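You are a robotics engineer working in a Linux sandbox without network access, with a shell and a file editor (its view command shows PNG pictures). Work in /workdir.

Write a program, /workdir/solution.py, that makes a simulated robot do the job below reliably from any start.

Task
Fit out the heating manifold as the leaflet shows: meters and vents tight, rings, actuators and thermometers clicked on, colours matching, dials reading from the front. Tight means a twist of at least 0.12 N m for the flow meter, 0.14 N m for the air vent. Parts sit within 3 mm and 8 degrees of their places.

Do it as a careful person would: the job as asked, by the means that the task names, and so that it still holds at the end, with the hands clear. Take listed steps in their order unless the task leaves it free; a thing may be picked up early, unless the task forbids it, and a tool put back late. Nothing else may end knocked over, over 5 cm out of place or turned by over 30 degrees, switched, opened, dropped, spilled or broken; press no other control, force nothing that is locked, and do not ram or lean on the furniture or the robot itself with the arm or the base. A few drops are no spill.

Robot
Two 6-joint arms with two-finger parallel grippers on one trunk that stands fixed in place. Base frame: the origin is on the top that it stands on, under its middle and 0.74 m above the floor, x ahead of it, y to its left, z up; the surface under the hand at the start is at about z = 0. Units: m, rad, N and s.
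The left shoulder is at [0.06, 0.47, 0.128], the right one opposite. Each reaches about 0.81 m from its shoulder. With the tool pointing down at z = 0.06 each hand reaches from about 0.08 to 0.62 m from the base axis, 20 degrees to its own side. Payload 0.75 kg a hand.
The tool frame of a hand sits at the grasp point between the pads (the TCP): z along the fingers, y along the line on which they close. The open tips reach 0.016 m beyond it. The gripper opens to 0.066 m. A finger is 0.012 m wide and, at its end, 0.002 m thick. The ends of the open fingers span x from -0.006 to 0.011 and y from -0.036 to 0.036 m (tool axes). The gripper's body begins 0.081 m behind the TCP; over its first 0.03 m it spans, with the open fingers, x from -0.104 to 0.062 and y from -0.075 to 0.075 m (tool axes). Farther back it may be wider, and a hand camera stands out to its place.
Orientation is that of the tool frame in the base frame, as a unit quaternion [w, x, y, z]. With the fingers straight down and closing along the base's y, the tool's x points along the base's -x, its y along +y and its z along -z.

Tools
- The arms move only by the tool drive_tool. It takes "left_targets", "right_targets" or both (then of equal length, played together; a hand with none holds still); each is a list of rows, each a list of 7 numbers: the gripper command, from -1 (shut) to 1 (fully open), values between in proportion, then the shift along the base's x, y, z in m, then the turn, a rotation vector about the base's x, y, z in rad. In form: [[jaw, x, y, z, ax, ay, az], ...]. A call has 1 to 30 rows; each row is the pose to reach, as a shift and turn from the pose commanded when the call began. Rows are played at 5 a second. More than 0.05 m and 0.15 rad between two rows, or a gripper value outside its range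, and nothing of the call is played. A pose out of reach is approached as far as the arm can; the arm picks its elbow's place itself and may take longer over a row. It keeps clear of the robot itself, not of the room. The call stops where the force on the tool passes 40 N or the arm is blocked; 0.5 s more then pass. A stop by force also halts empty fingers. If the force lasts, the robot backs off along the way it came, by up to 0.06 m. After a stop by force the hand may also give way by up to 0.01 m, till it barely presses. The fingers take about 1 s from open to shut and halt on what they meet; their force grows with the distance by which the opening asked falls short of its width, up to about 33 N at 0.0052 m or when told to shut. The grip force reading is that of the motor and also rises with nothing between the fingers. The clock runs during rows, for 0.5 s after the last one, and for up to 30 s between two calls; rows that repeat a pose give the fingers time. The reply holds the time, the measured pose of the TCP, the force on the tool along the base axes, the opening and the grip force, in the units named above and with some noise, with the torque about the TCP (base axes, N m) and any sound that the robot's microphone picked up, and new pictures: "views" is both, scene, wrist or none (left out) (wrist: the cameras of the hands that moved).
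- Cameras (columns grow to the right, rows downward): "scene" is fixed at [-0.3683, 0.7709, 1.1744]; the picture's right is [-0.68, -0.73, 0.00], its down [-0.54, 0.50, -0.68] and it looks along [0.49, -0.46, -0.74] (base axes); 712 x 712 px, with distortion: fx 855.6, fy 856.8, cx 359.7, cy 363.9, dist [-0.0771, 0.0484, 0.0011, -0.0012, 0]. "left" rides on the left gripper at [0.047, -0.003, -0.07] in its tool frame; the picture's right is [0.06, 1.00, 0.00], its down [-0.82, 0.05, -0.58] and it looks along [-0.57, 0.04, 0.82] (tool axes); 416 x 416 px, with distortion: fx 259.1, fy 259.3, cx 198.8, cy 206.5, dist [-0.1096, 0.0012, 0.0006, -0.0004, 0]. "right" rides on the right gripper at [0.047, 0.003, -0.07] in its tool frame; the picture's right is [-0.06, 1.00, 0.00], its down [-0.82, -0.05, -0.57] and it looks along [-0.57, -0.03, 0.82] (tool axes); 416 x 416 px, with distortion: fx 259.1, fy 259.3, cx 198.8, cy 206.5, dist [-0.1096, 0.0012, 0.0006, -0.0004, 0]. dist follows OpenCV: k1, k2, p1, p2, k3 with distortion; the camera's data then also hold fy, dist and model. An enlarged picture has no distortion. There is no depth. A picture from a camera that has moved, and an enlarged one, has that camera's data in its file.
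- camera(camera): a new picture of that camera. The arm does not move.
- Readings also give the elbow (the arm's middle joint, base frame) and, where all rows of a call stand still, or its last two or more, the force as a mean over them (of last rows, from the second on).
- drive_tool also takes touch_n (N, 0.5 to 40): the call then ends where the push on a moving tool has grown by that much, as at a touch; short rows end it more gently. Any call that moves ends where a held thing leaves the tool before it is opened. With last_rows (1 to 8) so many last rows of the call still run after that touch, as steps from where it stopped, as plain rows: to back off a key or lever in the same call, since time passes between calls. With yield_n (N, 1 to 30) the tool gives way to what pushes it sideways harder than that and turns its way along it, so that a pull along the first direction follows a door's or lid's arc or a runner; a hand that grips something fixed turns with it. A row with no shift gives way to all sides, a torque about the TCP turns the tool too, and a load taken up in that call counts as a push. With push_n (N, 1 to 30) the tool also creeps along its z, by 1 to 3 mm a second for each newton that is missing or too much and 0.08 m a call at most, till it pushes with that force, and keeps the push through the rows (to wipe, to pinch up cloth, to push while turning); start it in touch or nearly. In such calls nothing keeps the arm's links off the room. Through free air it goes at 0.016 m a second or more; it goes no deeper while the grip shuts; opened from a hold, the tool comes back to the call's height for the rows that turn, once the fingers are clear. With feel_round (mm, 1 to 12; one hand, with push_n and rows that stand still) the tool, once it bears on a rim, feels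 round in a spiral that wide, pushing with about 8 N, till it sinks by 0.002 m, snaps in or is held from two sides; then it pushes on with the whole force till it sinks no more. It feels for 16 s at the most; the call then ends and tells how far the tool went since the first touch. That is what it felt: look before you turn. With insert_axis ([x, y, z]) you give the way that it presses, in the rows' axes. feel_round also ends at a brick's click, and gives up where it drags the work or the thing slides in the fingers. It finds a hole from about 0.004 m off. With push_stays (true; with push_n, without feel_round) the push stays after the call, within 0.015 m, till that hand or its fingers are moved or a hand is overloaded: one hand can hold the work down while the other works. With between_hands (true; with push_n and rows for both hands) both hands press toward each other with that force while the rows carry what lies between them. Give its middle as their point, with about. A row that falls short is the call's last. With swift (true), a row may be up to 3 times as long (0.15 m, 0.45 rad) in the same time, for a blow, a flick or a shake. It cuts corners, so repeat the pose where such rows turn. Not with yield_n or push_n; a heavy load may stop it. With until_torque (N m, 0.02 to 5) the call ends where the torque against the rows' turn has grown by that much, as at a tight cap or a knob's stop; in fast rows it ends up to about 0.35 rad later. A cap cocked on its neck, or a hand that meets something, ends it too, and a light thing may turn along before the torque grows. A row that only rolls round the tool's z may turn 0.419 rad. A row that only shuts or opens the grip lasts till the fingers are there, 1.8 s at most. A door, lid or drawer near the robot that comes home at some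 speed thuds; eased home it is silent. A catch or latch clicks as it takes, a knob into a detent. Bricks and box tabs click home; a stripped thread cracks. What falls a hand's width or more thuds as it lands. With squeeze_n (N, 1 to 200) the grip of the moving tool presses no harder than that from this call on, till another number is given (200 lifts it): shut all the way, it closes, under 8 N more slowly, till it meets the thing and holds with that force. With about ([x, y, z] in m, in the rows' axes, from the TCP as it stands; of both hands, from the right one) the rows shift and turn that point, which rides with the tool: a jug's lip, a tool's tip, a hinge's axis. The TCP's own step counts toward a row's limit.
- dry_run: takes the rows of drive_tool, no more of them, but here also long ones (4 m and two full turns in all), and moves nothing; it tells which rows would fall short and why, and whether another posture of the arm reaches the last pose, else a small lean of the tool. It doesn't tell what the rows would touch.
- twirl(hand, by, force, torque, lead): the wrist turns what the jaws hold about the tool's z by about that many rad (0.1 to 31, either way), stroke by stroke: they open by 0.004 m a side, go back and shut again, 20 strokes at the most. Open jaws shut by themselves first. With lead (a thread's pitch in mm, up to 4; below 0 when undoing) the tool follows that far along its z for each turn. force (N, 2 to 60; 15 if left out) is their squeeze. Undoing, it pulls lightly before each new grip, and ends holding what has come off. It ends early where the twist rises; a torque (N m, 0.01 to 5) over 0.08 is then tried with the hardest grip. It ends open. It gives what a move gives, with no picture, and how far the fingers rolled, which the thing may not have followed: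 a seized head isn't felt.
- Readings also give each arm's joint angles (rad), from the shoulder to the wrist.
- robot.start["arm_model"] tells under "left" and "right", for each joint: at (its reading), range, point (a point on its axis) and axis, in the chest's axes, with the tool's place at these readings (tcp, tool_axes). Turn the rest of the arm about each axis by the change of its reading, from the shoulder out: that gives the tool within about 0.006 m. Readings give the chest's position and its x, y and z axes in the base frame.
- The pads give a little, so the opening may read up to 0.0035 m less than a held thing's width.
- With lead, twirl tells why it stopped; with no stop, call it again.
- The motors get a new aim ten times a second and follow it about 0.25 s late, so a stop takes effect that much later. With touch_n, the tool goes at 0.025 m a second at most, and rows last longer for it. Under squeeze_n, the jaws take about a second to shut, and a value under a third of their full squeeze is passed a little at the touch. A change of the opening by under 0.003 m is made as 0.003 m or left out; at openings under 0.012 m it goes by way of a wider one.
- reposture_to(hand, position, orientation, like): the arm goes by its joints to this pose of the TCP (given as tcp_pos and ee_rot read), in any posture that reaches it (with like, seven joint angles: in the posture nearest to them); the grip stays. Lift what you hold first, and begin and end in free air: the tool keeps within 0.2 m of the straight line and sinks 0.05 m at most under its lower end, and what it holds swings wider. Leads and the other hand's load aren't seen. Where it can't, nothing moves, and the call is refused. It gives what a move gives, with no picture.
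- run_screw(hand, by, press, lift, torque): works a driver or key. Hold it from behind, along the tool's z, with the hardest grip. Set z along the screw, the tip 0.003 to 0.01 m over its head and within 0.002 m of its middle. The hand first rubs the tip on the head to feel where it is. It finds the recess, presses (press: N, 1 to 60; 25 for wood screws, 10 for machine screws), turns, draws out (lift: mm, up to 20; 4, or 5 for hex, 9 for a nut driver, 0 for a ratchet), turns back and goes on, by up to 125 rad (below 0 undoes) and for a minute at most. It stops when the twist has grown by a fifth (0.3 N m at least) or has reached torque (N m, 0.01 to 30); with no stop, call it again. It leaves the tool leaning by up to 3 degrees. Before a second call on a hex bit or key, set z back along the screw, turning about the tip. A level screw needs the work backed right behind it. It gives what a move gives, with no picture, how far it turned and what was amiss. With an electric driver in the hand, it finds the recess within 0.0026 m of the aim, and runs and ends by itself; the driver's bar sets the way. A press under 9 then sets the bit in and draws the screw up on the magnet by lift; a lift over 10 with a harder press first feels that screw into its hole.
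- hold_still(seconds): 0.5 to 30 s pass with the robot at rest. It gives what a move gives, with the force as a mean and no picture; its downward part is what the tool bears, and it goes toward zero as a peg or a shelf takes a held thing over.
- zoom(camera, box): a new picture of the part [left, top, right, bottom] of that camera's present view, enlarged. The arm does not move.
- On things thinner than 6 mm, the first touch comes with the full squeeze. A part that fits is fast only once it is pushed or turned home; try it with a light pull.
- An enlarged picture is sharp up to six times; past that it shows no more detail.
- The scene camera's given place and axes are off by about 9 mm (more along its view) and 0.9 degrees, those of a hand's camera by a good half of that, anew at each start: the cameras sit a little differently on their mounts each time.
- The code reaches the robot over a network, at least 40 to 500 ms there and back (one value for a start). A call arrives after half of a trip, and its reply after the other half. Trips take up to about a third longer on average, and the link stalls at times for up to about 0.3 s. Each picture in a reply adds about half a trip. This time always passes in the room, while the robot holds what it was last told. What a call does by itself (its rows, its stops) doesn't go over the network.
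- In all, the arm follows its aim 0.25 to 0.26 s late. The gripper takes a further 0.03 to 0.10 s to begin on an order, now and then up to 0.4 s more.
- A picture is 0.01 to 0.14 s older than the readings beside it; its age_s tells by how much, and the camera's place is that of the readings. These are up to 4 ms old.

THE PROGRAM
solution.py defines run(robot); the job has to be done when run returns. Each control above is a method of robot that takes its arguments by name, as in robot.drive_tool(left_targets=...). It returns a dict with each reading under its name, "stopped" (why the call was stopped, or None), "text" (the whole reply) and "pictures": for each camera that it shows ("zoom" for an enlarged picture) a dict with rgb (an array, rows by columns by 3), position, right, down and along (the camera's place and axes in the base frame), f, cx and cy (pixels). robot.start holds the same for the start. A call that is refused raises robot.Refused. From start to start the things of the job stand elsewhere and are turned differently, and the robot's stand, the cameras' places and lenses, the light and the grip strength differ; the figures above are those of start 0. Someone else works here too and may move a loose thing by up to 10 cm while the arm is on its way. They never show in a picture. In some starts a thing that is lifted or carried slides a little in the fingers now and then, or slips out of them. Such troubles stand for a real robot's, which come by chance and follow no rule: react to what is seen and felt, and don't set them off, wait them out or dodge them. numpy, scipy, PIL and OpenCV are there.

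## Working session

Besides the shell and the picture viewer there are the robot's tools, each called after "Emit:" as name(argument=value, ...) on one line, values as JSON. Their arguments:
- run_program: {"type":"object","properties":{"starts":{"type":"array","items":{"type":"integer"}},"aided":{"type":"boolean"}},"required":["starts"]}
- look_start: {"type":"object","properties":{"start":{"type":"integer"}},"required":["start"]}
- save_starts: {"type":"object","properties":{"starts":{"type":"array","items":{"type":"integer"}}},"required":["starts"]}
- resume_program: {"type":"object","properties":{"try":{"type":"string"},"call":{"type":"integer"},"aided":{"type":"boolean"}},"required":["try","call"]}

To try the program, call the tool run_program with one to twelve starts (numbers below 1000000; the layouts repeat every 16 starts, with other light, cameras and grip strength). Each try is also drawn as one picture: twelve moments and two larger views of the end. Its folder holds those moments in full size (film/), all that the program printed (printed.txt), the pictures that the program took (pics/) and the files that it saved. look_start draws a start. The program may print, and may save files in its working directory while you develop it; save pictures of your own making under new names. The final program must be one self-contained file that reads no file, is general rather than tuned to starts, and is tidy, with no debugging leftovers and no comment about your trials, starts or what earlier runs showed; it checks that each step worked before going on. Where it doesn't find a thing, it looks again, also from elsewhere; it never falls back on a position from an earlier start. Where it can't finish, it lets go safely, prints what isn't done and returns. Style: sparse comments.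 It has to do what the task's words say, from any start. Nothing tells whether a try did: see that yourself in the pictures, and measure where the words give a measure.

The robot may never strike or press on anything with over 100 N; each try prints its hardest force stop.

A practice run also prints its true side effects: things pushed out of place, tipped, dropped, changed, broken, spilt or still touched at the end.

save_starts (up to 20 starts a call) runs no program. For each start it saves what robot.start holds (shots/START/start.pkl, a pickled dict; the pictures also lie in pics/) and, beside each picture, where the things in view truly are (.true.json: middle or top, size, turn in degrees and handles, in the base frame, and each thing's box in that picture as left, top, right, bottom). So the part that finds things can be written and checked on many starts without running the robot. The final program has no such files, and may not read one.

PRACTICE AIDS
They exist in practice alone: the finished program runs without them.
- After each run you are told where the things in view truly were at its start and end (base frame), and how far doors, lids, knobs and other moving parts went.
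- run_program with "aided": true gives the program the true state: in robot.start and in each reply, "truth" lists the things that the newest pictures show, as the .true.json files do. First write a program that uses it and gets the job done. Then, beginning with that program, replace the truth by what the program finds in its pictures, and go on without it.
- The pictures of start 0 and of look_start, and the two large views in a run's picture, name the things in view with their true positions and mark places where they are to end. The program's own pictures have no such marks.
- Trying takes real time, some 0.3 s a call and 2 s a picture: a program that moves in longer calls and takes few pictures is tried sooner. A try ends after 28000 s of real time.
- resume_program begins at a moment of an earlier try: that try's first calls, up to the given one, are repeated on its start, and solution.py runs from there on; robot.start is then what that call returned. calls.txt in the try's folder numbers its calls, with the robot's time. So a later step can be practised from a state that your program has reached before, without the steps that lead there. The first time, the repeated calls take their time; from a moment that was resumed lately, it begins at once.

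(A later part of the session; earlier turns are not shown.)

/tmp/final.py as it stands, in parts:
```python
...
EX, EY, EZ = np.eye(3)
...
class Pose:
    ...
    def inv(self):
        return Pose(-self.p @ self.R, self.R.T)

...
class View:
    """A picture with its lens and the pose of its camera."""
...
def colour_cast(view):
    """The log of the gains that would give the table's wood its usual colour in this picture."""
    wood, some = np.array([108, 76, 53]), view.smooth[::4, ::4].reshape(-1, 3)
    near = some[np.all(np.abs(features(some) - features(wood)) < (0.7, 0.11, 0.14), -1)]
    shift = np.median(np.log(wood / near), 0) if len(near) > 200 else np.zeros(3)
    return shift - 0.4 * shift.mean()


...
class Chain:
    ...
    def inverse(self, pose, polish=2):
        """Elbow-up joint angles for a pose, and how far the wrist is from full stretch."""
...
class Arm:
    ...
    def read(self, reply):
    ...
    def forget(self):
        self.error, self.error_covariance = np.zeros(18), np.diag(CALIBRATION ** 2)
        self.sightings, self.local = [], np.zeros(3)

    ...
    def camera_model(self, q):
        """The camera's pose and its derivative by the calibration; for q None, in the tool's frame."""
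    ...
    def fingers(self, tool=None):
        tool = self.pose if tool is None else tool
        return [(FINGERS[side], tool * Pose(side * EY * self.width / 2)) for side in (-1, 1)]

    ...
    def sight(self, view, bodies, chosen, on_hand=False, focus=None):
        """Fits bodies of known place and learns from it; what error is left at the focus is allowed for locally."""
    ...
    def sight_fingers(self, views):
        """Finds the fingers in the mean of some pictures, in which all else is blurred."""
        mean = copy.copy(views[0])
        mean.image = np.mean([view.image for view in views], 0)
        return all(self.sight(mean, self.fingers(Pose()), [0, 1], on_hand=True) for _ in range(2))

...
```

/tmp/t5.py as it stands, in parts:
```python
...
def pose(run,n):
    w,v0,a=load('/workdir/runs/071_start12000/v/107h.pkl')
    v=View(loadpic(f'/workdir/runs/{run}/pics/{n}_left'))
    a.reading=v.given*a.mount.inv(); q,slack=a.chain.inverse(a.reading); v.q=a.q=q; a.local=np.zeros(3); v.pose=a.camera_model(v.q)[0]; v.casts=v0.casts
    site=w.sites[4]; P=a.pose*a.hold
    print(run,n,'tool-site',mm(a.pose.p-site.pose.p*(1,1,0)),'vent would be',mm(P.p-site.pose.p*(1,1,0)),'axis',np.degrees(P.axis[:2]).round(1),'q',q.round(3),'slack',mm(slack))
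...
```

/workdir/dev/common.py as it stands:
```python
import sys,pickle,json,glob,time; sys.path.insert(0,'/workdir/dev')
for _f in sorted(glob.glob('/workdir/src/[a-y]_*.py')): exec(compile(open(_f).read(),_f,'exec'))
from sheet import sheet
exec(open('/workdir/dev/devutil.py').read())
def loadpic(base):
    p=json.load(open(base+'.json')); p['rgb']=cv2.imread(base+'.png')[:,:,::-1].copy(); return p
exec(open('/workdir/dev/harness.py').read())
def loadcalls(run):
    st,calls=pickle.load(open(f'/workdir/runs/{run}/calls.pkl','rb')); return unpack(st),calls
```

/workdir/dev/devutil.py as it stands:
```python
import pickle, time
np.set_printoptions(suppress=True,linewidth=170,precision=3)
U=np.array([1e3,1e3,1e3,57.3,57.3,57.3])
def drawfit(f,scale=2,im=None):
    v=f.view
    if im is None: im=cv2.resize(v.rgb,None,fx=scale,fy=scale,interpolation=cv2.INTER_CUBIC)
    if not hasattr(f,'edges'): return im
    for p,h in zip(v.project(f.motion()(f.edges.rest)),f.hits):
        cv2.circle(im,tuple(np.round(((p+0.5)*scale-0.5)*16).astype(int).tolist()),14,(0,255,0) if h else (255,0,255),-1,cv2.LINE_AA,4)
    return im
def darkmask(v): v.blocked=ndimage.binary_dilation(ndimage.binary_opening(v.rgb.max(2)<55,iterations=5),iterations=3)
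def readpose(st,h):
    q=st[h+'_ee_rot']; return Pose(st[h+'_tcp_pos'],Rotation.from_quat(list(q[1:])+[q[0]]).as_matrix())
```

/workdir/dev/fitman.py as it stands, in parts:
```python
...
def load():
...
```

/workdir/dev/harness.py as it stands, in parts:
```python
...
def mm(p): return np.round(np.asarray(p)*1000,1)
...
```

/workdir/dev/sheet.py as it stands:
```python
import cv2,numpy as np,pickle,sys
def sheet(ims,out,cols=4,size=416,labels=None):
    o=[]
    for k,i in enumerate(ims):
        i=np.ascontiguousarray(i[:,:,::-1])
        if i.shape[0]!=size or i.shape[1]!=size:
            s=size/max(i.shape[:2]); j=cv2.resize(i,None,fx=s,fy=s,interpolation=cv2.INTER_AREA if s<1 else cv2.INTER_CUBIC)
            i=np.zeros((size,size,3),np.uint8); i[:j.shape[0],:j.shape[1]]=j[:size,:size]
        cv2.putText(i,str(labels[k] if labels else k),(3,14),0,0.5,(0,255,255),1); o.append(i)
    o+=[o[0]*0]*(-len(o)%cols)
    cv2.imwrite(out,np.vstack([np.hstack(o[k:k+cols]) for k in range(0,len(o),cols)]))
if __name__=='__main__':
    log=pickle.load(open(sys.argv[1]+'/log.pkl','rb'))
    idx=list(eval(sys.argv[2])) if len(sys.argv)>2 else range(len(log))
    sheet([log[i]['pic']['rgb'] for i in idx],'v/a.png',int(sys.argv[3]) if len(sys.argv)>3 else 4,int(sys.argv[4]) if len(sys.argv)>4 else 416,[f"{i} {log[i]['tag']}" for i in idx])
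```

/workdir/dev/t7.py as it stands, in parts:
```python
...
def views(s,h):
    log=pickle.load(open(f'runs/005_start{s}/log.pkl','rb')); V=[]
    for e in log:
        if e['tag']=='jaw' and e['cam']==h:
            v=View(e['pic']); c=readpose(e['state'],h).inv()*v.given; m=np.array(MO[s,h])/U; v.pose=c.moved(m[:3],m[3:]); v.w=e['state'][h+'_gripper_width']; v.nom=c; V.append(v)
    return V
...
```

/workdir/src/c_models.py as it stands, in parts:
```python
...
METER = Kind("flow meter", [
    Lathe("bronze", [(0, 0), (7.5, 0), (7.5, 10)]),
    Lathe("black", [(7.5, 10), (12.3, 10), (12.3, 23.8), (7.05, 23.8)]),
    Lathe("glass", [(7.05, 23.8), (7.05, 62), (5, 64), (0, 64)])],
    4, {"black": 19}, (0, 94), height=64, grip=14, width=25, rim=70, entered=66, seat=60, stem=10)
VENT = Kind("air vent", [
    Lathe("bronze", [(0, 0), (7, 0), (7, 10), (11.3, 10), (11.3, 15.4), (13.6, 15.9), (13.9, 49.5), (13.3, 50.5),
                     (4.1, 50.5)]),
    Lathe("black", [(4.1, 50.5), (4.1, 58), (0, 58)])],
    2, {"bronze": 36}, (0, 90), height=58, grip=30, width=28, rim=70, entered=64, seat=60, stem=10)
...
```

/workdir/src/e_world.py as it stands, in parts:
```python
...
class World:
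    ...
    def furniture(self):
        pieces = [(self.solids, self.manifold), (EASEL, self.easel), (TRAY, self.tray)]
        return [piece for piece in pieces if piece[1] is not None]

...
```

```bash
cd /workdir && sed -n 89,140p src/d_*.py; sed -n 173,262p src/d_*.py
```

```text
class Arm:
    """An arm that learns from its camera where its hand truly is, and allows for its joints' friction."""

    def __init__(self, robot, name):
        self.robot, self.name = robot, name
        self.chain = Chain(robot.start["arm_model"][name], robot.start["chest position"])
        self.forget()
        self.lean = np.zeros(6)
        self.jaw = 1.0
        self.held = self.hold = None
        self.target = None
        self.sounds = ""
        self.casts = []
        self.read(robot.start)
        self.aim = self.reading.R
        self.mount = self.reading.inv() * View(robot.start["pictures"][name]).given

    def read(self, reply):
        w, x, y, z = reply[self.name + "_ee_rot"]
        self.reading = Pose(reply[self.name + "_tcp_pos"], Rotation.from_quat([x, y, z, w]).as_matrix())
        self.q = self.chain.inverse(self.reading)[0]
        self.width = reply[self.name + "_gripper_width"]
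        self.force = np.array(reply[self.name + "_ft_force"])
        self.torque = np.array(reply[self.name + "_ft_torque"])
        self.sounds += str(reply.get("heard") or "")

    # ---- where the hand truly is

    def forget(self):
        self.error, self.error_covariance = np.zeros(18), np.diag(CALIBRATION ** 2)
        self.sightings, self.local = [], np.zeros(3)

    def base(self):
        return Pose(self.error[12:15] + self.local) * about(self.chain.shoulder, self.error[15:])

    @property
    def shoulder(self):
        return self.chain.shoulder + self.error[12:15]

    def true_pose(self, q):
        return self.base() * self.chain.pose(q + self.error[:6])

    @property
    def pose(self):
        return self.true_pose(self.q)

    @property
    def true_mount(self):
        return self.mount.moved(self.error[6:9], self.error[9:12])

    def joints_for(self, pose, polish=2):
        q, slack = self.chain.inverse(self.base().inv() * pose, polish)
    def camera_model(self, q):
        """The camera's pose and its derivative by the calibration; for q None, in the tool's frame."""
        slope = np.zeros((6, 18))
        if q is None:
            slope[:, 6:12] = np.eye(6)
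            return self.true_mount, slope
        tool = self.true_pose(q)
        camera = tool * self.true_mount
        slope[:, :6] = self.chain.jacobian(q + self.error[:6], self.base().inv()(camera.p))
        slope[:, 6:12] = np.kron(np.eye(2), tool.R)
        slope[:, 12:] = np.eye(6)
        slope[:3, 15:] = np.cross(np.eye(3), camera.p - self.chain.shoulder).T
        return camera, slope

    def calibrate(self, q, camera, covariance):
        self.sightings.append((q, camera, np.linalg.inv(covariance)))
        if len(self.sightings) > 50:
            del self.sightings[20]
        for _ in range(4 if len(self.sightings) < 12 else 1):
            normal = np.diag(CALIBRATION ** -2)
            pull = -normal @ self.error
            for q, seen, information in self.sightings:
                expected, slope = self.camera_model(q)
                miss = seen.minus(expected)
                weight = information / (1 + (miss @ information @ miss / 40 if len(self.sightings) > 8 else 0))
                normal = normal + slope.T @ weight @ slope
                pull = pull + slope.T @ weight @ miss
            self.error_covariance = np.linalg.inv(normal)
            self.error = self.error + self.error_covariance @ pull

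    def fingers(self, tool=None):
        tool = self.pose if tool is None else tool
        return [(FINGERS[side], tool * Pose(side * EY * self.width / 2)) for side in (-1, 1)]

    def look(self):
        """A picture, taken again if the hand had not come to rest."""
        for _ in range(3):
            reply = self.robot.camera(camera=self.name)
            self.sounds += str(reply.get("heard") or "")
            view = View(reply["pictures"][self.name])
            before, self.reading = self.reading, view.given * self.mount.inv()
            if norm(self.reading.minus(before) / READING_NOISE) < 2.5:
                break
        view.q = self.q = self.chain.inverse(self.reading)[0]
        if len(self.casts) < 12:
            self.casts.append(colour_cast(view))
        view.pose, view.casts = self.camera_model(view.q)[0], self.casts
        return view

    def sight(self, view, bodies, chosen, on_hand=False, focus=None):
        """Fits bodies of known place and learns from it; what error is left at the focus is allowed for locally."""
        q, self.local = None if on_hand else view.q, np.zeros(3)
        view.pose, slope = self.camera_model(q)
        noise = np.diag(READING_NOISE ** 2) * (0.2 if on_hand else 1)
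        prior = slope @ self.error_covariance @ slope.T + 9 * noise
        fit = Fit(view, bodies, chosen, view.pose.p, np.linalg.cholesky(prior).T)
        spread = np.sqrt(np.trace(prior[:3, :3])) / 0.15 + np.sqrt(np.trace(prior[3:, 3:]))
        if spread > 0.03:
            fit.search((12, 8, 4) if spread > 0.06 else (5,), 9000 if spread > 0.06 else 600)
        fit.refine((4, 3, 2, 1.5) if spread > 0.03 else (3, 1.5, 1.5))
        seen = fit.motion().inv() * view.pose
        good = fit.count > (40 if on_hand else 90) and fit.share > 0.5
        if good:
            information = np.linalg.inv(fit.covariance) - 0.999 * np.eye(6)
            unbiased = np.linalg.solve(information, np.linalg.solve(fit.covariance, fit.x))
            covariance = fit.freedom.T @ np.linalg.inv(information) @ fit.freedom
            self.calibrate(q, fit.motion(unbiased).inv() * view.pose, 3 * covariance + noise)
            if focus is not None:
                self.local = np.clip(0.7 * (focus - (self.camera_model(q)[0] * seen.inv())(focus)), -0.002, 0.002)
        view.pose = self.camera_model(view.q)[0]
        return good

    def sight_fingers(self, views):
        """Finds the fingers in the mean of some pictures, in which all else is blurred."""
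        mean = copy.copy(views[0])
        mean.image = np.mean([view.image for view in views], 0)
        return all(self.sight(mean, self.fingers(Pose()), [0, 1], on_hand=True) for _ in range(2))

    # ---- moving

    def lag(self, q, lean):
        """How far the joints' aim lies beyond where they come to rest."""
        _, axes, points = self.chain.forward(q)
        lever = np.cross(axes, points[5] - points)[:, 2]
        return lean * (BAND + np.abs(lever) * (0, 0.018, 0.012, 0, 0, 0)) + lever * (0, 0.035, 0.03, 0, 0, 0)

    def present_aim(self):
        """The joints' aim: known from the last move if the hand bears on something, else from where it rests."""
        return self.q + self.lag(self.q, self.lean) if self.target is None else self.target
```

```bash
cd /workdir && cat > dev/t_cal9.py <<'E'
exec(open('/workdir/dev/common.py').read())
run='070_start12000'
w,v0,dev=load('/workdir/runs/071_start12000/v/107h.pkl'); a=copy.deepcopy(dev); a.forget(); a.casts=[]; a.held=None; hold=dev.hold
fs=sorted((int(f.split('/')[-1].split('_')[0]),f[:-5]) for f in glob.glob(f'/workdir/runs/{run}/pics/*_left.json'))
fs=[(n,f) for k,(n,f) in enumerate(fs[:-1]) if 0<n<=615 and fs[k+1][0]!=n+1]
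things=w.things; w.things=[]; views=[]
def belief(x,q):
    x.q=q; return x.pose
for n,f in fs:
    v=View(loadpic(f)); a.reading=v.given*a.mount.inv(); v.q=a.q=a.chain.inverse(a.reading)[0]
    if len(a.casts)<12: a.casts.append(colour_cast(v))
    v.pose,v.casts=a.camera_model(v.q)[0],a.casts
    before=a.pose; a.width=0.066 if n<150 else 0.04
    extra=[(METER.solids,s.pose) for s in w.sites[:4] if n>560]
    if n in(573,604): a.width=0.0266; extra+=[(VENT.solids,a.pose*hold)]
    r=a.sight(v,w.furniture()+extra+a.fingers(),[0],focus=w.sites[4].pose.p+EZ*0.015 if n>570 else None)
    if len(views)<7:
        views.append(v)
        if len(views)==7: print('fingers',a.sight_fingers(views))
    print(n,r,mm(a.pose.p),'change',mm(a.pose.p-before.p),'vs dev',mm(a.pose.p-belief(dev,v.q).p),'local',mm(a.local))
E
python dev/t_cal9.py
```

```text
34 True [231.6 222.3 292. ] change [-3.6 21.1 -5.5] vs dev [ 3.2 -2.6 -5.1] local [0. 0. 0.]
37 True [238.6 151.6 264.6] change [-4.1  1.6  1.1] vs dev [-1.3 -1.1 -4.4] local [0. 0. 0.]
39 True [300.5 143.4 247.2] change [1.5 0.3 1.6] vs dev [-0.3 -0.9 -3.3] local [0. 0. 0.]
43 True [188.2 275.7 283.4] change [-0.1  0.5  2.1] vs dev [-0.4 -0.3 -2.4] local [0. 0. 0.]
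46 True [283.6 156.9 243.1] change [0.2 0.1 0.6] vs dev [ 0.  -0.3 -0.9] local [0. 0. 0.]
50 True [269.5 132.2 246.3] change [ 0.1 -0.  -0.1] vs dev [ 0.2 -0.3 -1. ] local [0. 0. 0.]
fingers True
52 True [284.8 134.2 227. ] change [0.2 0.1 1.6] vs dev [ 0.4 -0.2  0.6] local [0. 0. 0.]
56 False [341.6 390.2 178.1] change [0. 0. 0.] vs dev [-0.2 -0.6 -0.2] local [0. 0. 0.]
61 True [276.2 153.3 172.6] change [ 0.1  0.  -0. ] vs dev [ 0.5 -0.3  0.5] local [0. 0. 0.]
74 True [341.  389.7 173.4] change [0.1 0.  0.1] vs dev [ 0.2 -0.5  0. ] local [0. 0. 0.]
90 True [105.9 293.7 176.2] change [-0.1  0.1 -0.1] vs dev [ 0.6 -0.2  0. ] local [0. 0. 0.]
93 False [216.1 608.7 171.6] change [0. 0. 0.] vs dev [ 0.1 -1.2  0.1] local [0. 0. 0.]
102 False [457.3 488.9 176.6] change [0. 0. 0.] vs dev [ 0.1 -0.7  0.4] local [0. 0. 0.]
104 False [364.2 422.2 112.6] change [0. 0. 0.] vs dev [ 0.2 -0.6  0.2] local [0. 0. 0.]
112 False [347.6   1.8 111.6] change [0. 0. 0.] vs dev [ 0.7 -0.4  0.8] local [0. 0. 0.]
122 True [348.8   1.6 168.9] change [-0.4 -0.  -0.2] vs dev [ 0.3 -0.3  0.6] local [0. 0. 0.]
238 False [351.7 473.7 111.8] change [0. 0. 0.] vs dev [ 0.4 -0.5  0.1] local [0. 0. 0.]
245 True [343.3  50.4 116.7] change [ 0.2  0.1 -0.1] vs dev [ 0.5 -0.3  0.4] local [0. 0. 0.]
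255 True [345.5  53.2 161.4] change [ 0. -0.  0.] vs dev [ 0.5 -0.2  0.5] local [0. 0. 0.]
259 True [346.   54.9 163.2] change [-0.1 -0.1 -0. ] vs dev [ 0.4 -0.3  0.4] local [0. 0. 0.]
281 True [347.4  54.3  95.9] change [-0.1 -0.1 -0. ] vs dev [ 0.4 -0.5  0.4] local [0. 0. 0.]
303 True [346.8  55.2  94.9] change [-0.  -0.1 -0. ] vs dev [ 0.3 -0.6  0.4] local [0. 0. 0.]
325 True [346.6  55.3  93.7] change [-0. -0. -0.] vs dev [ 0.3 -0.6  0.4] local [0. 0. 0.]
344 True [346.9  53.2 156.5] change [-0.  0.  0.] vs dev [ 0.3 -0.4  0.4] local [0. 0. 0.]
347 False [342.4 524.4 115.2] change [0. 0. 0.] vs dev [ 0.4 -0.6  0.1] local [0. 0. 0.]
355 True [346.7 103.9 117.8] change [0. 0. 0.] vs dev [ 0.4 -0.5  0.4] local [0. 0. 0.]
362 True [346.3 105.8 157.8] change [-0. -0.  0.] vs dev [ 0.3 -0.4  0.4] local [0. 0. 0.]
367 True [345.  110.9 156.7] change [-0.  0. -0.] vs dev [ 0.3 -0.4  0.4] local [0. 0. 0.]
389 True [344.9 109.4  96. ] change [ 0. -0. -0.] vs dev [ 0.4 -0.6  0.4] local [0. 0. 0.]
413 True [344.9 109.7  96. ] change [-0.  0. -0.] vs dev [ 0.4 -0.6  0.3] local [0. 0. 0.]
436 True [346.4 109.   94.8] change [-0. -0. -0.] vs dev [ 0.4 -0.6  0.3] local [0. 0. 0.]
455 True [345.  109.8 154.8] change [-0.  0.  0.] vs dev [ 0.3 -0.4  0.3] local [0. 0. 0.]
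457 False [328.2 580.  116.5] change [0. 0. 0.] vs dev [ 0.2 -0.7  0.1] local [0. 0. 0.]
464 False [348.1 160.2 115.9] change [0. 0. 0.] vs dev [ 0.3 -0.5  0.3] local [0. 0. 0.]
473 True [344.6 162.2 158.6] change [-0.  0.  0.] vs dev [ 0.3 -0.4  0.3] local [0. 0. 0.]
477 True [347.1 164.8 161.5] change [ 0. -0.  0.] vs dev [ 0.3 -0.4  0.3] local [0. 0. 0.]
499 True [345.7 165.6  96.6] change [-0. -0. -0.] vs dev [ 0.3 -0.5  0.3] local [0. 0. 0.]
520 True [344.9 165.6  95. ] change [-0. -0. -0.] vs dev [ 0.3 -0.5  0.2] local [0. 0. 0.]
542 True [346.2 163.8  93.4] change [ 0. -0. -0.] vs dev [ 0.3 -0.5  0.2] local [0. 0. 0.]
562 True [344.4 166.2 155.4] change [-0.  0.  0.] vs dev [ 0.3 -0.4  0.2] local [0. 0. 0.]
566 False [283.1 512.5 108.5] change [0. 0. 0.] vs dev [ 0.2 -0.6 -0. ] local [0. 0. 0.]
573 True [344.7 -53.9 132.3] change [-0.1  0.5 -0.4] vs dev [0.3 0.1 0.1] local [-0.1  0.4 -0.3]
585 True [346.4 -53.7 160. ] change [-0.2 -0.1 -0.1] vs dev [0.1 0.  0. ] local [-0.2  0.2 -0.3]
589 True [346.3 -54.  187.1] change [-0.2  0.3 -0.2] vs dev [-0.2  0.4 -0.2] local [-0.3  0.4 -0.4]
596 False [271.9 569.6 114.6] change [ 0.3 -0.4  0.4] vs dev [ 0.4 -0.2  0. ] local [0. 0. 0.]
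604 True [344.9 -51.9 129.5] change [-0.   0.  -0.1] vs dev [ 0.2 -0.1  0.1] local [-0.   0.  -0.1]
615 True [343.7 -50.8 155.4] change [ 0.  -0.2  0. ] vs dev [ 0.2 -0.3  0.2] local [-0.  -0.1 -0.1]
```

```bash
cd /workdir && cmp solution.py old/final_069.py && echo same && wc -l solution.py && ls src && awk 'length>120' solution.py | wc -l && grep -n "open(\|pickle\|truth\|imwrite\|np.load\|np.save" solution.py | head
```

```text
same
2236 solution.py
a_geom.py
b_fit.py
c_models.py
d_arm.py
e_world.py
f_plan.py
g_job.py
0
```

```bash
cd /workdir && wc -l src/* && cat src/g_job.py | sed -n 1,420p
```

```text
   259 src/a_geom.py
   228 src/b_fit.py
   147 src/c_models.py
   402 src/d_arm.py
   369 src/e_world.py
   309 src/f_plan.py
   522 src/g_job.py
  2236 total


# ---------------------------------------------------------------- the job

# Yaw of the hand against its arm, tilt, and distance of the pictures by which an arm is calibrated.
STUDIES = [(0, 0, 0.34), (0.7, -0.1, 0.3), (1.3, -0.35, 0.28), (0, 0.3, 0.36), (-0.7, -0.2, 0.28),
           (-1.3, -0.35, 0.28), (0, -0.3, 0.26)]
PROOF = 30
TIGHT = 0.23
ASKEW = 0.07
PROUD = 2.5 * MM
# Sideways offsets of the tries at a hole.
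TRIES = np.array([(0, 0), (0, 0), (1.5, 0), (-1.2, 0.9), (0.5, -1.4), (0.5, 1.4), (-1.2, -0.9)]) * MM


class Job:
    def __init__(self, robot):
        self.robot = robot
        self.arms = [Arm(robot, name) for name in ("left", "right")]
        self.active = None
        self.world = World()
        self.trying = []

    def run(self):
        try:
            self.prepare()
        except (Mishap, self.robot.Refused) as trouble:
            print("Nothing is fitted:", trouble)
            return
        for site in self.world.sites * 2:
            if not site.done and (site.under is None or site.under.done):
                self.fit(site)
            if all(other.done for other in self.world.sites if other.kind is site.kind):
                self.world.things = [thing for thing in self.world.things if thing.kind is not site.kind or thing.site]
        self.finish()

    def finish(self):
        self.attempt(self.park, self.active) or self.attempt(self.park, self.active)
        for site in self.world.sites:
            if not site.done:
                print("Not done:", site.name)

    def attempt(self, step, *arguments):
        """Whether a step went well; if not, the hand draws back and the pose that it was trying is shunned."""
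        self.trying = []
        try:
            step(*arguments)
            return True
        except (Mishap, self.robot.Refused) as trouble:
            print("Trying again after:", trouble)
        self.world.shunned += self.trying
        try:
            self.recover(self.active)
        except (Mishap, self.robot.Refused) as trouble:
            print("Could not draw back:", trouble)
        return False

    def recover(self, arm):
        arm.bear(arm.pose)
        if arm.held and not self.grips(arm, arm.held.kind):
            arm.held.pose = arm.pose * arm.hold
            self.world.lose(arm.held)
            arm.held = None
        if not arm.held and arm.jaw < -0.99 and arm.width > 0.004:
            arm.grip(arm.width + PLAY)
        rise = np.clip(0.17 - arm.pose.p[2], 0.005, 0.05)
        aside = 0.02 * (rise < 0.02 and arm.near_trunk(arm.pose))
        arm.follow([arm.pose.moved((aside, 0, rise))], 0.01, bearing=True)
        arm.anchor()

    # ---- getting about and looking

    def travel(self, arm, goal, opening=None):
        if self.active not in (None, arm):
            self.park(self.active)
        self.active = arm
        arm.follow(route(self.world, arm, goal, max(arm.width, opening or 0)), jaw=opening)

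    def rest_pose(self, arm, azimuth=0.85):
        azimuth *= np.sign(arm.shoulder[1])
        return hand_pose(arm.shoulder * (1, 1, 0) + rot(EZ * azimuth) @ (0.27, 0, 0.25), azimuth)

    def park(self, arm):
        self.travel(arm, self.rest_pose(arm))

    def look(self, arm, site=None):
        view = arm.look()
        if arm.held:
            arm.held.pose = arm.pose * arm.hold
        arm.sight(view, self.world.bodies() + arm.fingers(), [0], focus=site and site.pose.p + EZ * 0.015)
        if arm.held:
            self.check_hold(arm, view)
        self.world.survey(view, arm.fingers())
        return view

    def prepare(self):
        world = self.world
        for arm in self.arms:
            arm.anchor()
            azimuth = heading(arm.pose.p - arm.shoulder) * np.sign(arm.shoulder[1])
            arm.follow([self.rest_pose(arm, azimuth), self.rest_pose(arm)], jaw=OPEN)
        self.find_furniture()
        views = [(view, arm.fingers(arm.true_pose(view.q))) for arm in self.arms[::-1] for view in self.study(arm)]
        world.robot = [(TRUNK, Pose(np.mean([arm.shoulder - arm.chain.shoulder for arm in self.arms], 0) * (1, 1, 0)))]
        world.robot += [(ARM_BASE, Pose(arm.shoulder * (1, 1, 0))) for arm in self.arms]
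        world.lay_out(world.read_labels([view for view, _ in views]))
        for view, hand in views * (world.easel_proof <= PROOF):
            world.find_easel(view, hand)
        for view, hand in views:
            world.easel = world.refit(view, hand, 1, 0.007)
            world.survey(view, hand)
        self.search(KINDS)

    def find_furniture(self):
        """Tries the scene camera with the arms in various places, then the hands' cameras."""
        world = self.world
        for azimuth in (1.5, 0.2, 0.85):
            world.find_furniture(View(self.robot.camera(camera="scene")["pictures"]["scene"]), 0.012)
            if world.easel_proof > PROOF:
                break
            for arm in self.arms:
                arm.follow([self.rest_pose(arm, azimuth)])
        for arm in self.arms:
            if world.manifold is None:
                arm.follow([self.rest_pose(arm, -0.95).moved(EZ * 0.05)])
                world.find_furniture(arm.look(), 0.05)
                arm.follow([self.rest_pose(arm)])
        if world.manifold is None:
            raise Mishap("the manifold was not found")

    def study(self, arm):
        """Calibrates an arm by pictures of its fingers and of the manifold."""
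        world, room = self.world, Room(self.world)
        for aside in (0.06, 0.0, 0.12):
            target = world.manifold([-0.02, aside * np.sign(arm.shoulder[1]), 0.04])
            views = []
            arm.forget()
            for turn, tilt, distance in STUDIES:
                pose = hand_pose(target, heading(target - arm.shoulder) + turn, tilt)
                pose.p -= pose.R @ arm.mount([0, -0.25 * distance, distance])
                pose.p[2] = max(pose.p[2], 0.18)
                margin = 0.03 if views else 0.07
                while norm((pose.p - arm.shoulder)[:2]) > 0.28 and not (
                        arm.reaches(pose, 0.02) and room.shares(pose(hand_skin(OPEN)), margin).min() > 0.99):
                    pose.p -= 0.01 * unit((pose.p - arm.shoulder) * (1, 1, 0))
                if not self.attempt(self.travel, arm, pose, OPEN):
                    continue
                view = arm.look()
                if arm.sight(view, world.furniture() + arm.fingers(), [0]):
                    views.append(view)
            if len(views) >= 5 and arm.sight_fingers(views):
                for view in views:
                    view.pose = arm.camera_model(view.q)[0]
                return views
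        raise Mishap(f"the {arm.name} hand's camera does not make out the manifold and the fingers")

    def search(self, kinds, looks=36):
        """Looks from one place after another until no thing of these kinds is missing."""
        world = self.world
        grid = np.stack(np.meshgrid(np.arange(-0.05, 0.66, 0.025), np.arange(-0.85, 0.9, 0.025), 0), -1).reshape(-1, 3)
        points = np.array([p + EZ * (level + 0.012) for p in grid for level in world.levels(p)])
        weights = np.exp(-np.sum(((points - world.manifold.p) / (0.3, 0.55, 1)) ** 2, 1))
        if any(kind.stem and world.missing(kind) for kind in kinds):
            weights[np.isclose(points[:, 2], TRAY_TOP + 0.012)] *= 12
        for lost in [lost for kind in kinds if world.missing(kind) for lost in world.lost[kind]]:
            distances = np.linalg.norm((points - lost)[:, :2], axis=1)
            weights += 20 * np.exp(-(distances / 0.11) ** 2) + np.exp(-(distances / 0.3) ** 2)
        for _ in range(looks):
            if not any(world.missing(kind) for kind in kinds):
                return
            arm, tool, left = lookout(world, self.arms, self.active, points, weights)
            weights *= left
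            if self.attempt(self.travel, arm, tool, OPEN):
                self.look(arm)

    # ---- one part

    def fit(self, site):
        site.mishaps, site.stops, self.world.shunned, self.world.letdowns = 0, [], [], []
        for _ in range(40):
            step = self.deliver if self.active.held else self.fasten if site.thing else self.fetch
            site.mishaps += not self.attempt(step, site)
            if site.done or site.mishaps > 11:
                break
        for _ in range(3):
            if self.active.held:
                self.attempt(self.deliver, site, True)

    def grips(self, arm, kind):
        return arm.jaw < -0.99 and -0.005 < arm.width - kind.width < 0.003

    def hover(self, tool, thing):
        top, up = thing.pose(thing.kind.corners)[:, 2].max(), EZ - tool.R[2, 1] * tool.R[:, 1]
        return tool.moved(up / up[2] * max(top + 0.014 - tool(hand_skin(0))[:, 2].min(), 0.025))

    def give_up(self, thing):
        self.world.letdowns.append(thing)
        if thing in self.world.things:
            self.world.lose(thing)

    def choose(self, site):
        """Cost, arm, grasp and thing to take next for a site."""
        things = self.world.loose(site.kind)
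        things.sort(key=lambda thing: (not thing.upright, norm(thing.middle - site.pose.p)))
        plans, options = [Plan(self.world, self.arms, thing, site) for thing in things], []
        for direct, plan in itertools.product((True, False), plans):
            options.append((*plan.best(plan.thing, plan.onto_site if direct else plan.onto_table), plan.thing))
            if cheapest(options)[0] < DETOUR * (max(len(site.stops), 1) if direct else 2):
                break
        return cheapest(options)

    def approach(self, arm, tool, thing, opening):
        """Looks at a thing from above; gives the hand's pose as that corrects it, or None if it no longer suits."""
        world = self.world
        before, thing.range, self.trying = thing.pose, np.inf, [tool]
        above, wide = self.hover(tool, thing), thing.kind.width + 2 * PLAY
        self.travel(arm, above, wide if Room(world, thing).cost(arm, above, wide) < np.inf else opening)
        self.look(arm)
        if thing not in world.present:
            self.give_up(thing)
            raise Mishap(f"the {thing.kind.name} is not where it was seen")
        change = thing.pose.minus(before)
        if norm(change[:3]) < 0.01 and norm(change[3:]) < 0.3:
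            tool = Pose(thing.pose.p, rot(swing(before.axis, thing.pose.axis)) @ before.R) * before.inv() * tool
            if Room(world, thing).cost(arm, tool, opening) < np.inf and arm.permits(tool, opening):
                return tool
            world.shunned.append(tool)
        return None

    def fetch(self, site):
        world, kind = self.world, site.kind
        if world.missing(kind):
            self.search([kind], 4 if world.loose(kind) else 36)
        if world.adopt(site):
            return
        cost, *choice = self.choose(site)
        if cost == np.inf:
            return self.dislodge(site)
        arm, grasp, thing = choice
        grasp = self.approach(arm, grasp, thing, kind.width + PLAY)
        if grasp is None or world.adopt(site):
            return
        arm.follow([self.hover(grasp, thing).moved(-0.008 * EZ), grasp.moved(0.006 * EZ)], 0.015, jaw=kind.width + PLAY)
        arm.settle(grasp.moved(0.005 * EZ), 0.002)
        self.close_on(arm, kind, grasp, 0.004)
        arm.held, arm.hold, thing.held, self.trying = thing, arm.pose.inv() * thing.pose, True, []
        arm.hold.p -= EY * arm.hold(EZ * kind.grip)[1]
        arm.follow([arm.pose.moved(EZ * (kind.stem + 0.012))], 0.01)

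    def dislodge(self, site):
        """Pushes a thing out of a corner in which it can't be taken; failing that, gives it up."""
        world, things = self.world, self.world.loose(site.kind)
        cost, *choice = cheapest((*Plan(world, self.arms, thing, site).shove(Room(world)), thing) for thing in things)
        if cost == np.inf:
            for thing in things:
                self.give_up(thing)
            site.mishaps += 0 if things else 5
            raise Mishap(f"no {site.kind.name} can be taken")
        arm, tool, way, thing = choice
        site.mishaps += 1
        tool = self.approach(arm, tool, thing, 0)
        if tool is not None:
            arm.grip(0)
            arm.follow([tool], 0.01)
            arm.follow([tool.moved(way)], 0.005)
            thing.pose, thing.range = thing.pose.moved(way), np.inf
            clear = tool.moved(way - 0.012 * unit(way))
            arm.follow([clear, self.hover(clear, thing)], 0.012)
            arm.grip(site.kind.width + PLAY)
            self.look(arm)

    def close_on(self, arm, kind, grasp, speed, opening=None):
        arm.follow([grasp], speed, opening)
        if arm.settle(grasp, 0.0011) > 0.0035:
            raise Mishap(f"the hand did not get to the {kind.name}")
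        arm.grip(0)
        if not self.grips(arm, kind):
            raise Mishap(f"the fingers did not close on the {kind.name}")

    def check_hold(self, arm, view):
        """Measures how the thing lies in the fingers; it may have slid."""
        thing, tool = arm.held, arm.pose
        thing.pose = tool * arm.hold
        bodies, pivot = [thing.body] + self.world.bodies([thing]) + arm.fingers(), tool(EZ * 0.01)
        snug = Fit(view, bodies, [0], pivot, freedom([0.0015, 0.0015, 0.0002], 0, thing.pose.R), 2.5).refine()
        play = freedom([0.004, 0.001, 0.004], [0.02, 0.12, 0], tool.R)
        fits = [Fit(view, bodies, [0], pivot, play, 2.5).search((7, 4), 800)]
        for sunk, turned in itertools.product((0, 1), (-3, -1.5, 0, 1.5, 3)):
            fits.append(Fit(view, bodies, [0], pivot, play, 2.5))
            fits[-1].x[[2, 4]] = sunk, turned
        slid = max((fit.refine() for fit in fits), key=lambda fit: fit.count * fit.share)
        differs = (slid.motion() * thing.pose).minus(snug.motion() * thing.pose)
        moved = abs(differs[2]) > 0.002 or norm(differs[3:]) > 0.05
        # Things seldom rise in the fingers, so that takes more proof.
        fit = slid if moved and slid.count > (1.8 if differs[2] > 0.002 else 1.3) * snug.count else snug
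        if fit.count < 15 or fit.share < 0.4:
            return
        thing.pose = fit.motion() * thing.pose
        if thing.kind.dial:
            self.world.read_dial(view, thing, arm.fingers())
        arm.hold = tool.inv() * thing.pose

    def deliver(self, site, set_aside=False):
        arm = self.active
        thing, kind, hold = arm.held, arm.held.kind, arm.hold
        plan = Plan(self.world, self.arms, thing, site)
        cost, tool = NOWHERE if set_aside or kind is not site.kind else plan.onto_site(arm, hold)
        direct = cost < np.inf
        if not direct:
            cost, tool = plan.onto_table(arm, hold)
            if cost == np.inf:
                cost, tool = plan.anywhere(arm, hold)
            if cost == np.inf:
                raise Mishap(f"there is no room to set the {kind.name} down")
        goal = tool * hold
        above = Pose([*goal.p[:2], kind.rim if direct else goal.p[2]], goal.R).moved(EZ * 0.016)
        self.trying = [tool]
        self.travel(arm, above * hold.inv())
        self.look(arm, site if direct else None)
        if not self.grips(arm, kind):
            raise Mishap(f"the {kind.name} has left the fingers")
        change = arm.hold.minus(hold)
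        if norm(change[:3]) > 0.005 or norm(change[3:]) > 0.12:
            return
        if direct:
            self.insert(arm, site, goal)
        else:
            site.stops.append(goal.p)
            self.set_down(arm, goal)

    def align(self, arm, pose, tolerance):
        """Brings the origin of the held thing to a pose just short of where it will touch."""
        tool = pose * arm.hold.inv()
        arm.follow([tool], 0.008)
        arm.settle(tool, tolerance, arm.hold.p)

    def let_go(self, arm, pose):
        thing = arm.held
        arm.bear(arm.pose)
        arm.grip(thing.kind.width + PLAY)
        thing.pose, thing.held, thing.range, arm.held = Pose(pose.p, rot(rotvec(pose.R))), False, np.inf, None
        return thing

    def set_down(self, arm, goal):
        self.align(arm, goal.moved(EZ * 0.003), 0.0015)
        arm.follow([goal.moved(EZ * -0.001) * arm.hold.inv()], 0.003, bearing=True)
        arm.bear(goal * arm.hold.inv(), 2)
        rests = arm.pose * arm.hold
        thing = self.let_go(arm, Pose([*rests.p[:2], goal.p[2]], goal.R))
        arm.follow([self.hover(arm.pose, thing)], 0.012)
        self.look(arm)

    def insert(self, arm, site, goal):
        kind = site.kind

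        def tool_at(z):
            return Pose([*(goal.p[:2] + offset), z], goal.R) * arm.hold.inv()

        def height():
            return (arm.pose * arm.hold).p[2]

        arm.sounds, site.clicked = "", False
        first = max(kind.entered, kind.rim - 0.009)
        for offset in TRIES:
            self.align(arm, tool_at(kind.rim + 0.003) * arm.hold, 0.0009)
            arm.follow([tool_at(first)], 0.003, bearing=True)
            arm.bear(tool_at(first), 3)
            if height() < (kind.rim + first) / 2:
                break
            arm.bear(arm.pose)
            arm.follow([arm.pose.moved(EZ * 0.007)], 0.008)
        else:
            raise Mishap(f"the {kind.name} caught on the rim")
        if kind.entered < first:
            arm.follow([tool_at(kind.entered)], 0.006, bearing=True)
            arm.bear(tool_at(kind.entered), 4)
            if height() > kind.entered + 0.004:
                raise Mishap(f"the {kind.name} stuck on its way")
        if kind.press and (not kind.dial or arm.held.dial_read and abs(site.askew(arm.pose * arm.hold)) < ASKEW):
            self.press(arm, (12, 22, 30))
        site.thing = self.let_go(arm, Pose([*goal.p[:2], height()], goal.R))
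        site.thing.site, site.clicked = site, "snap" in arm.sounds
        self.leave(arm, site)

    def press(self, arm, forces):
        pose = arm.pose.moved(EZ * -0.002)
        for force in forces:
            if "snap" not in arm.sounds:
                arm.bear(Pose([*pose.p[:2], min(pose.p[2], arm.pose.p[2] - 0.002)], pose.R), force)

    def sees(self, arm, site):
        return self.world.check_site(self.look(arm, site), site, arm.fingers())

    def inspect(self, arm, site):
        """Checks that the site's thing is there and measures how high it stands."""
        if self.sees(arm, site):
            return
        arm.follow([self.hover(arm.pose, site.thing)], 0.012)
        above, there = arm.pose, self.sees(arm, site)
        # Glare may hide it from one side.
        for turn in (1.2, -1.2):
            aside = Pose(site.pose.p, rot(EZ * turn)) * above.moved(-site.pose.p)
            if not there and Room(self.world).cost(arm, aside, arm.width) < np.inf:
                self.travel(arm, aside)
                there = self.sees(arm, site)
                self.travel(arm, above)
        if not there:
            self.world.lose(site.thing)
            self.look(arm)
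            raise Mishap(f"the {site.name} is not in its place")

    def fasten(self, site):
        kind = site.kind
        if kind.threaded:
            self.screw(site)
        if kind.dial:
            self.turn_dial(site)
        if kind.press and not site.clicked:
            self.press_on_top(site)
            if kind.dial:
```

```bash
cd /workdir && sed -n 420,900p src/g_job.py
```

```text
            if kind.dial:
                self.turn_dial(site)
        if site.gap > PROUD and not site.clicked:
            self.check_height(site)
        site.done = True

    def check_height(self, site):
        """Measures again with the hand upright, whose camera then sees the thing from the side."""
        arm, first, last = self.turner(site)
        above = self.hover(site_grasp(arm, site, (first + last) / 2), site.thing)
        self.travel(arm, above, site.kind.width + TURNING_PLAY)
        self.inspect(arm, site)
        if site.gap > PROUD:
            site.thing.site = site.thing = None
            raise Mishap(f"the {site.name} stands too high")

    def press_on_top(self, site):
        kind, thing = site.kind, site.thing
        room = Room(self.world, thing)
        options = []
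        for arm, yaw, tilt in itertools.product(self.arms, YAWS, (0, 0.2, -0.2)):
            tool = hand_pose(thing.pose(EZ * kind.top), yaw, tilt)
            tool.p -= tool.R @ (3.6 * MM - 5 * MM * np.sign(tilt), 0, TIP)
            options.append((room.cost(arm, tool, kind.press) + 3 * abs(tilt) + (arm is not self.active), arm, tool))
        cost, arm, tool = cheapest(options)
        if cost == np.inf:
            raise Mishap(f"the {site.name} cannot be reached")
        self.trying = [tool]
        self.travel(arm, tool.moved(EZ * 0.018), kind.press)
        self.look(arm, site)
        arm.sounds = ""
        arm.follow([tool.moved(EZ * 0.003)], 0.008)
        arm.settle(tool.moved(EZ * 0.0025), 0.0008)
        arm.follow([tool.moved(EZ * -0.001)], 0.003, bearing=True)
        self.press(arm, (15, 28, 34, 39, 44))
        site.clicked = "snap" in arm.sounds
        arm.bear(arm.pose)
        arm.follow([tool.moved(EZ * 0.02)], 0.01)
        arm.grip(kind.width + PLAY)
        self.inspect(arm, site)
        if not site.clicked and (site.mishaps < 2 or site.gap > 0.001):
            raise Mishap(f"the {site.name} did not click")

    def turner(self, site):
        """The arm that turns a site's thing best, and the ends of its stroke."""
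        angles, arm = max(((rolls(self.world, arm, site), arm) for arm in self.arms),
                          key=lambda option: len(option[0]) - 20 * norm(option[1].shoulder - site.pose.p))
        if len(angles) < 3:
            raise Mishap(f"the {site.name} cannot be turned")
        return arm, angles[0], angles[-1]

    def take_hold(self, arm, site, angle):
        """Grips the thing on a site from above, after a look at it."""
        grasp = site_grasp(arm, site, angle)
        if norm((grasp.p - arm.pose.p)[:2]) > 0.004 or norm(grasp.minus(arm.pose)[3:]) > 0.3 or arm.jaw < -0.99:
            self.travel(arm, self.hover(grasp, site.thing), site.kind.width + TURNING_PLAY)
        self.inspect(arm, site)
        self.close_on(arm, site.kind, site_grasp(arm, site, angle), 0.012, site.kind.width + TURNING_PLAY)

    def leave(self, arm, site):
        arm.follow([self.hover(arm.pose, site.thing)], 0.012)
        self.inspect(arm, site)

    def turn_dial(self, site):
        """Later rounds use other parts of the stroke, and so read the dial from other sides."""
        shares = [0.5, 0.5, 0.25, 0.75, 0.5]
        while not site.thing.dial_read or abs(site.askew(site.thing.pose)) >= ASKEW:
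            if not shares:
                raise Mishap(f"the {site.name} does not read from the front")
            arm, first, last = self.turner(site)
            by = np.clip(site.askew(site.thing.pose), last - first, first - last)
            self.take_hold(arm, site, last + max(by, 0) + shares.pop(0) * (first - last - abs(by)))
            arm.roll(by)
            arm.grip(site.kind.width + TURNING_PLAY)
            site.thing.pose, site.thing.dial_read = site.thing.pose.moved(0, -EZ * by), False
            self.leave(arm, site)

    def screw(self, site):
        arm, first, last = self.turner(site)
        idle, twists = [0.12], [0.1 * bool(site.mishaps)]
        for _ in range(int(60 / (first - last))):
            self.take_hold(arm, site, first)
            arm.bear(arm.pose.moved(EZ * -0.001), 3)
            rolled, gap = 0, site.gap
            while rolled < first - last - 0.2 and twists[-1] < TIGHT:
                by = 0.08 if max(twists[-2:]) > 0.07 else 0.2 if gap < 0.0008 else 0.41
                reading = arm.roll(by)
                twists.append(reading - np.median(idle))
                idle += [reading] * bool(twists[-1] < 0.07)
                rolled, gap = rolled + by, gap - by / (2 * np.pi) * PITCH
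            arm.bear(arm.pose)
            arm.grip(site.kind.width + TURNING_PLAY)
            if twists[-1] >= TIGHT:
                self.leave(arm, site)
                if min(gap, site.gap) > 0.0016 and site.mishaps < 4:
                    raise Mishap(f"the {site.name} binds before it is home")
                return
            arm.roll(-rolled)
        raise Mishap(f"the {site.name} does not get tight")


def run(robot):
    Job(robot).run()
```

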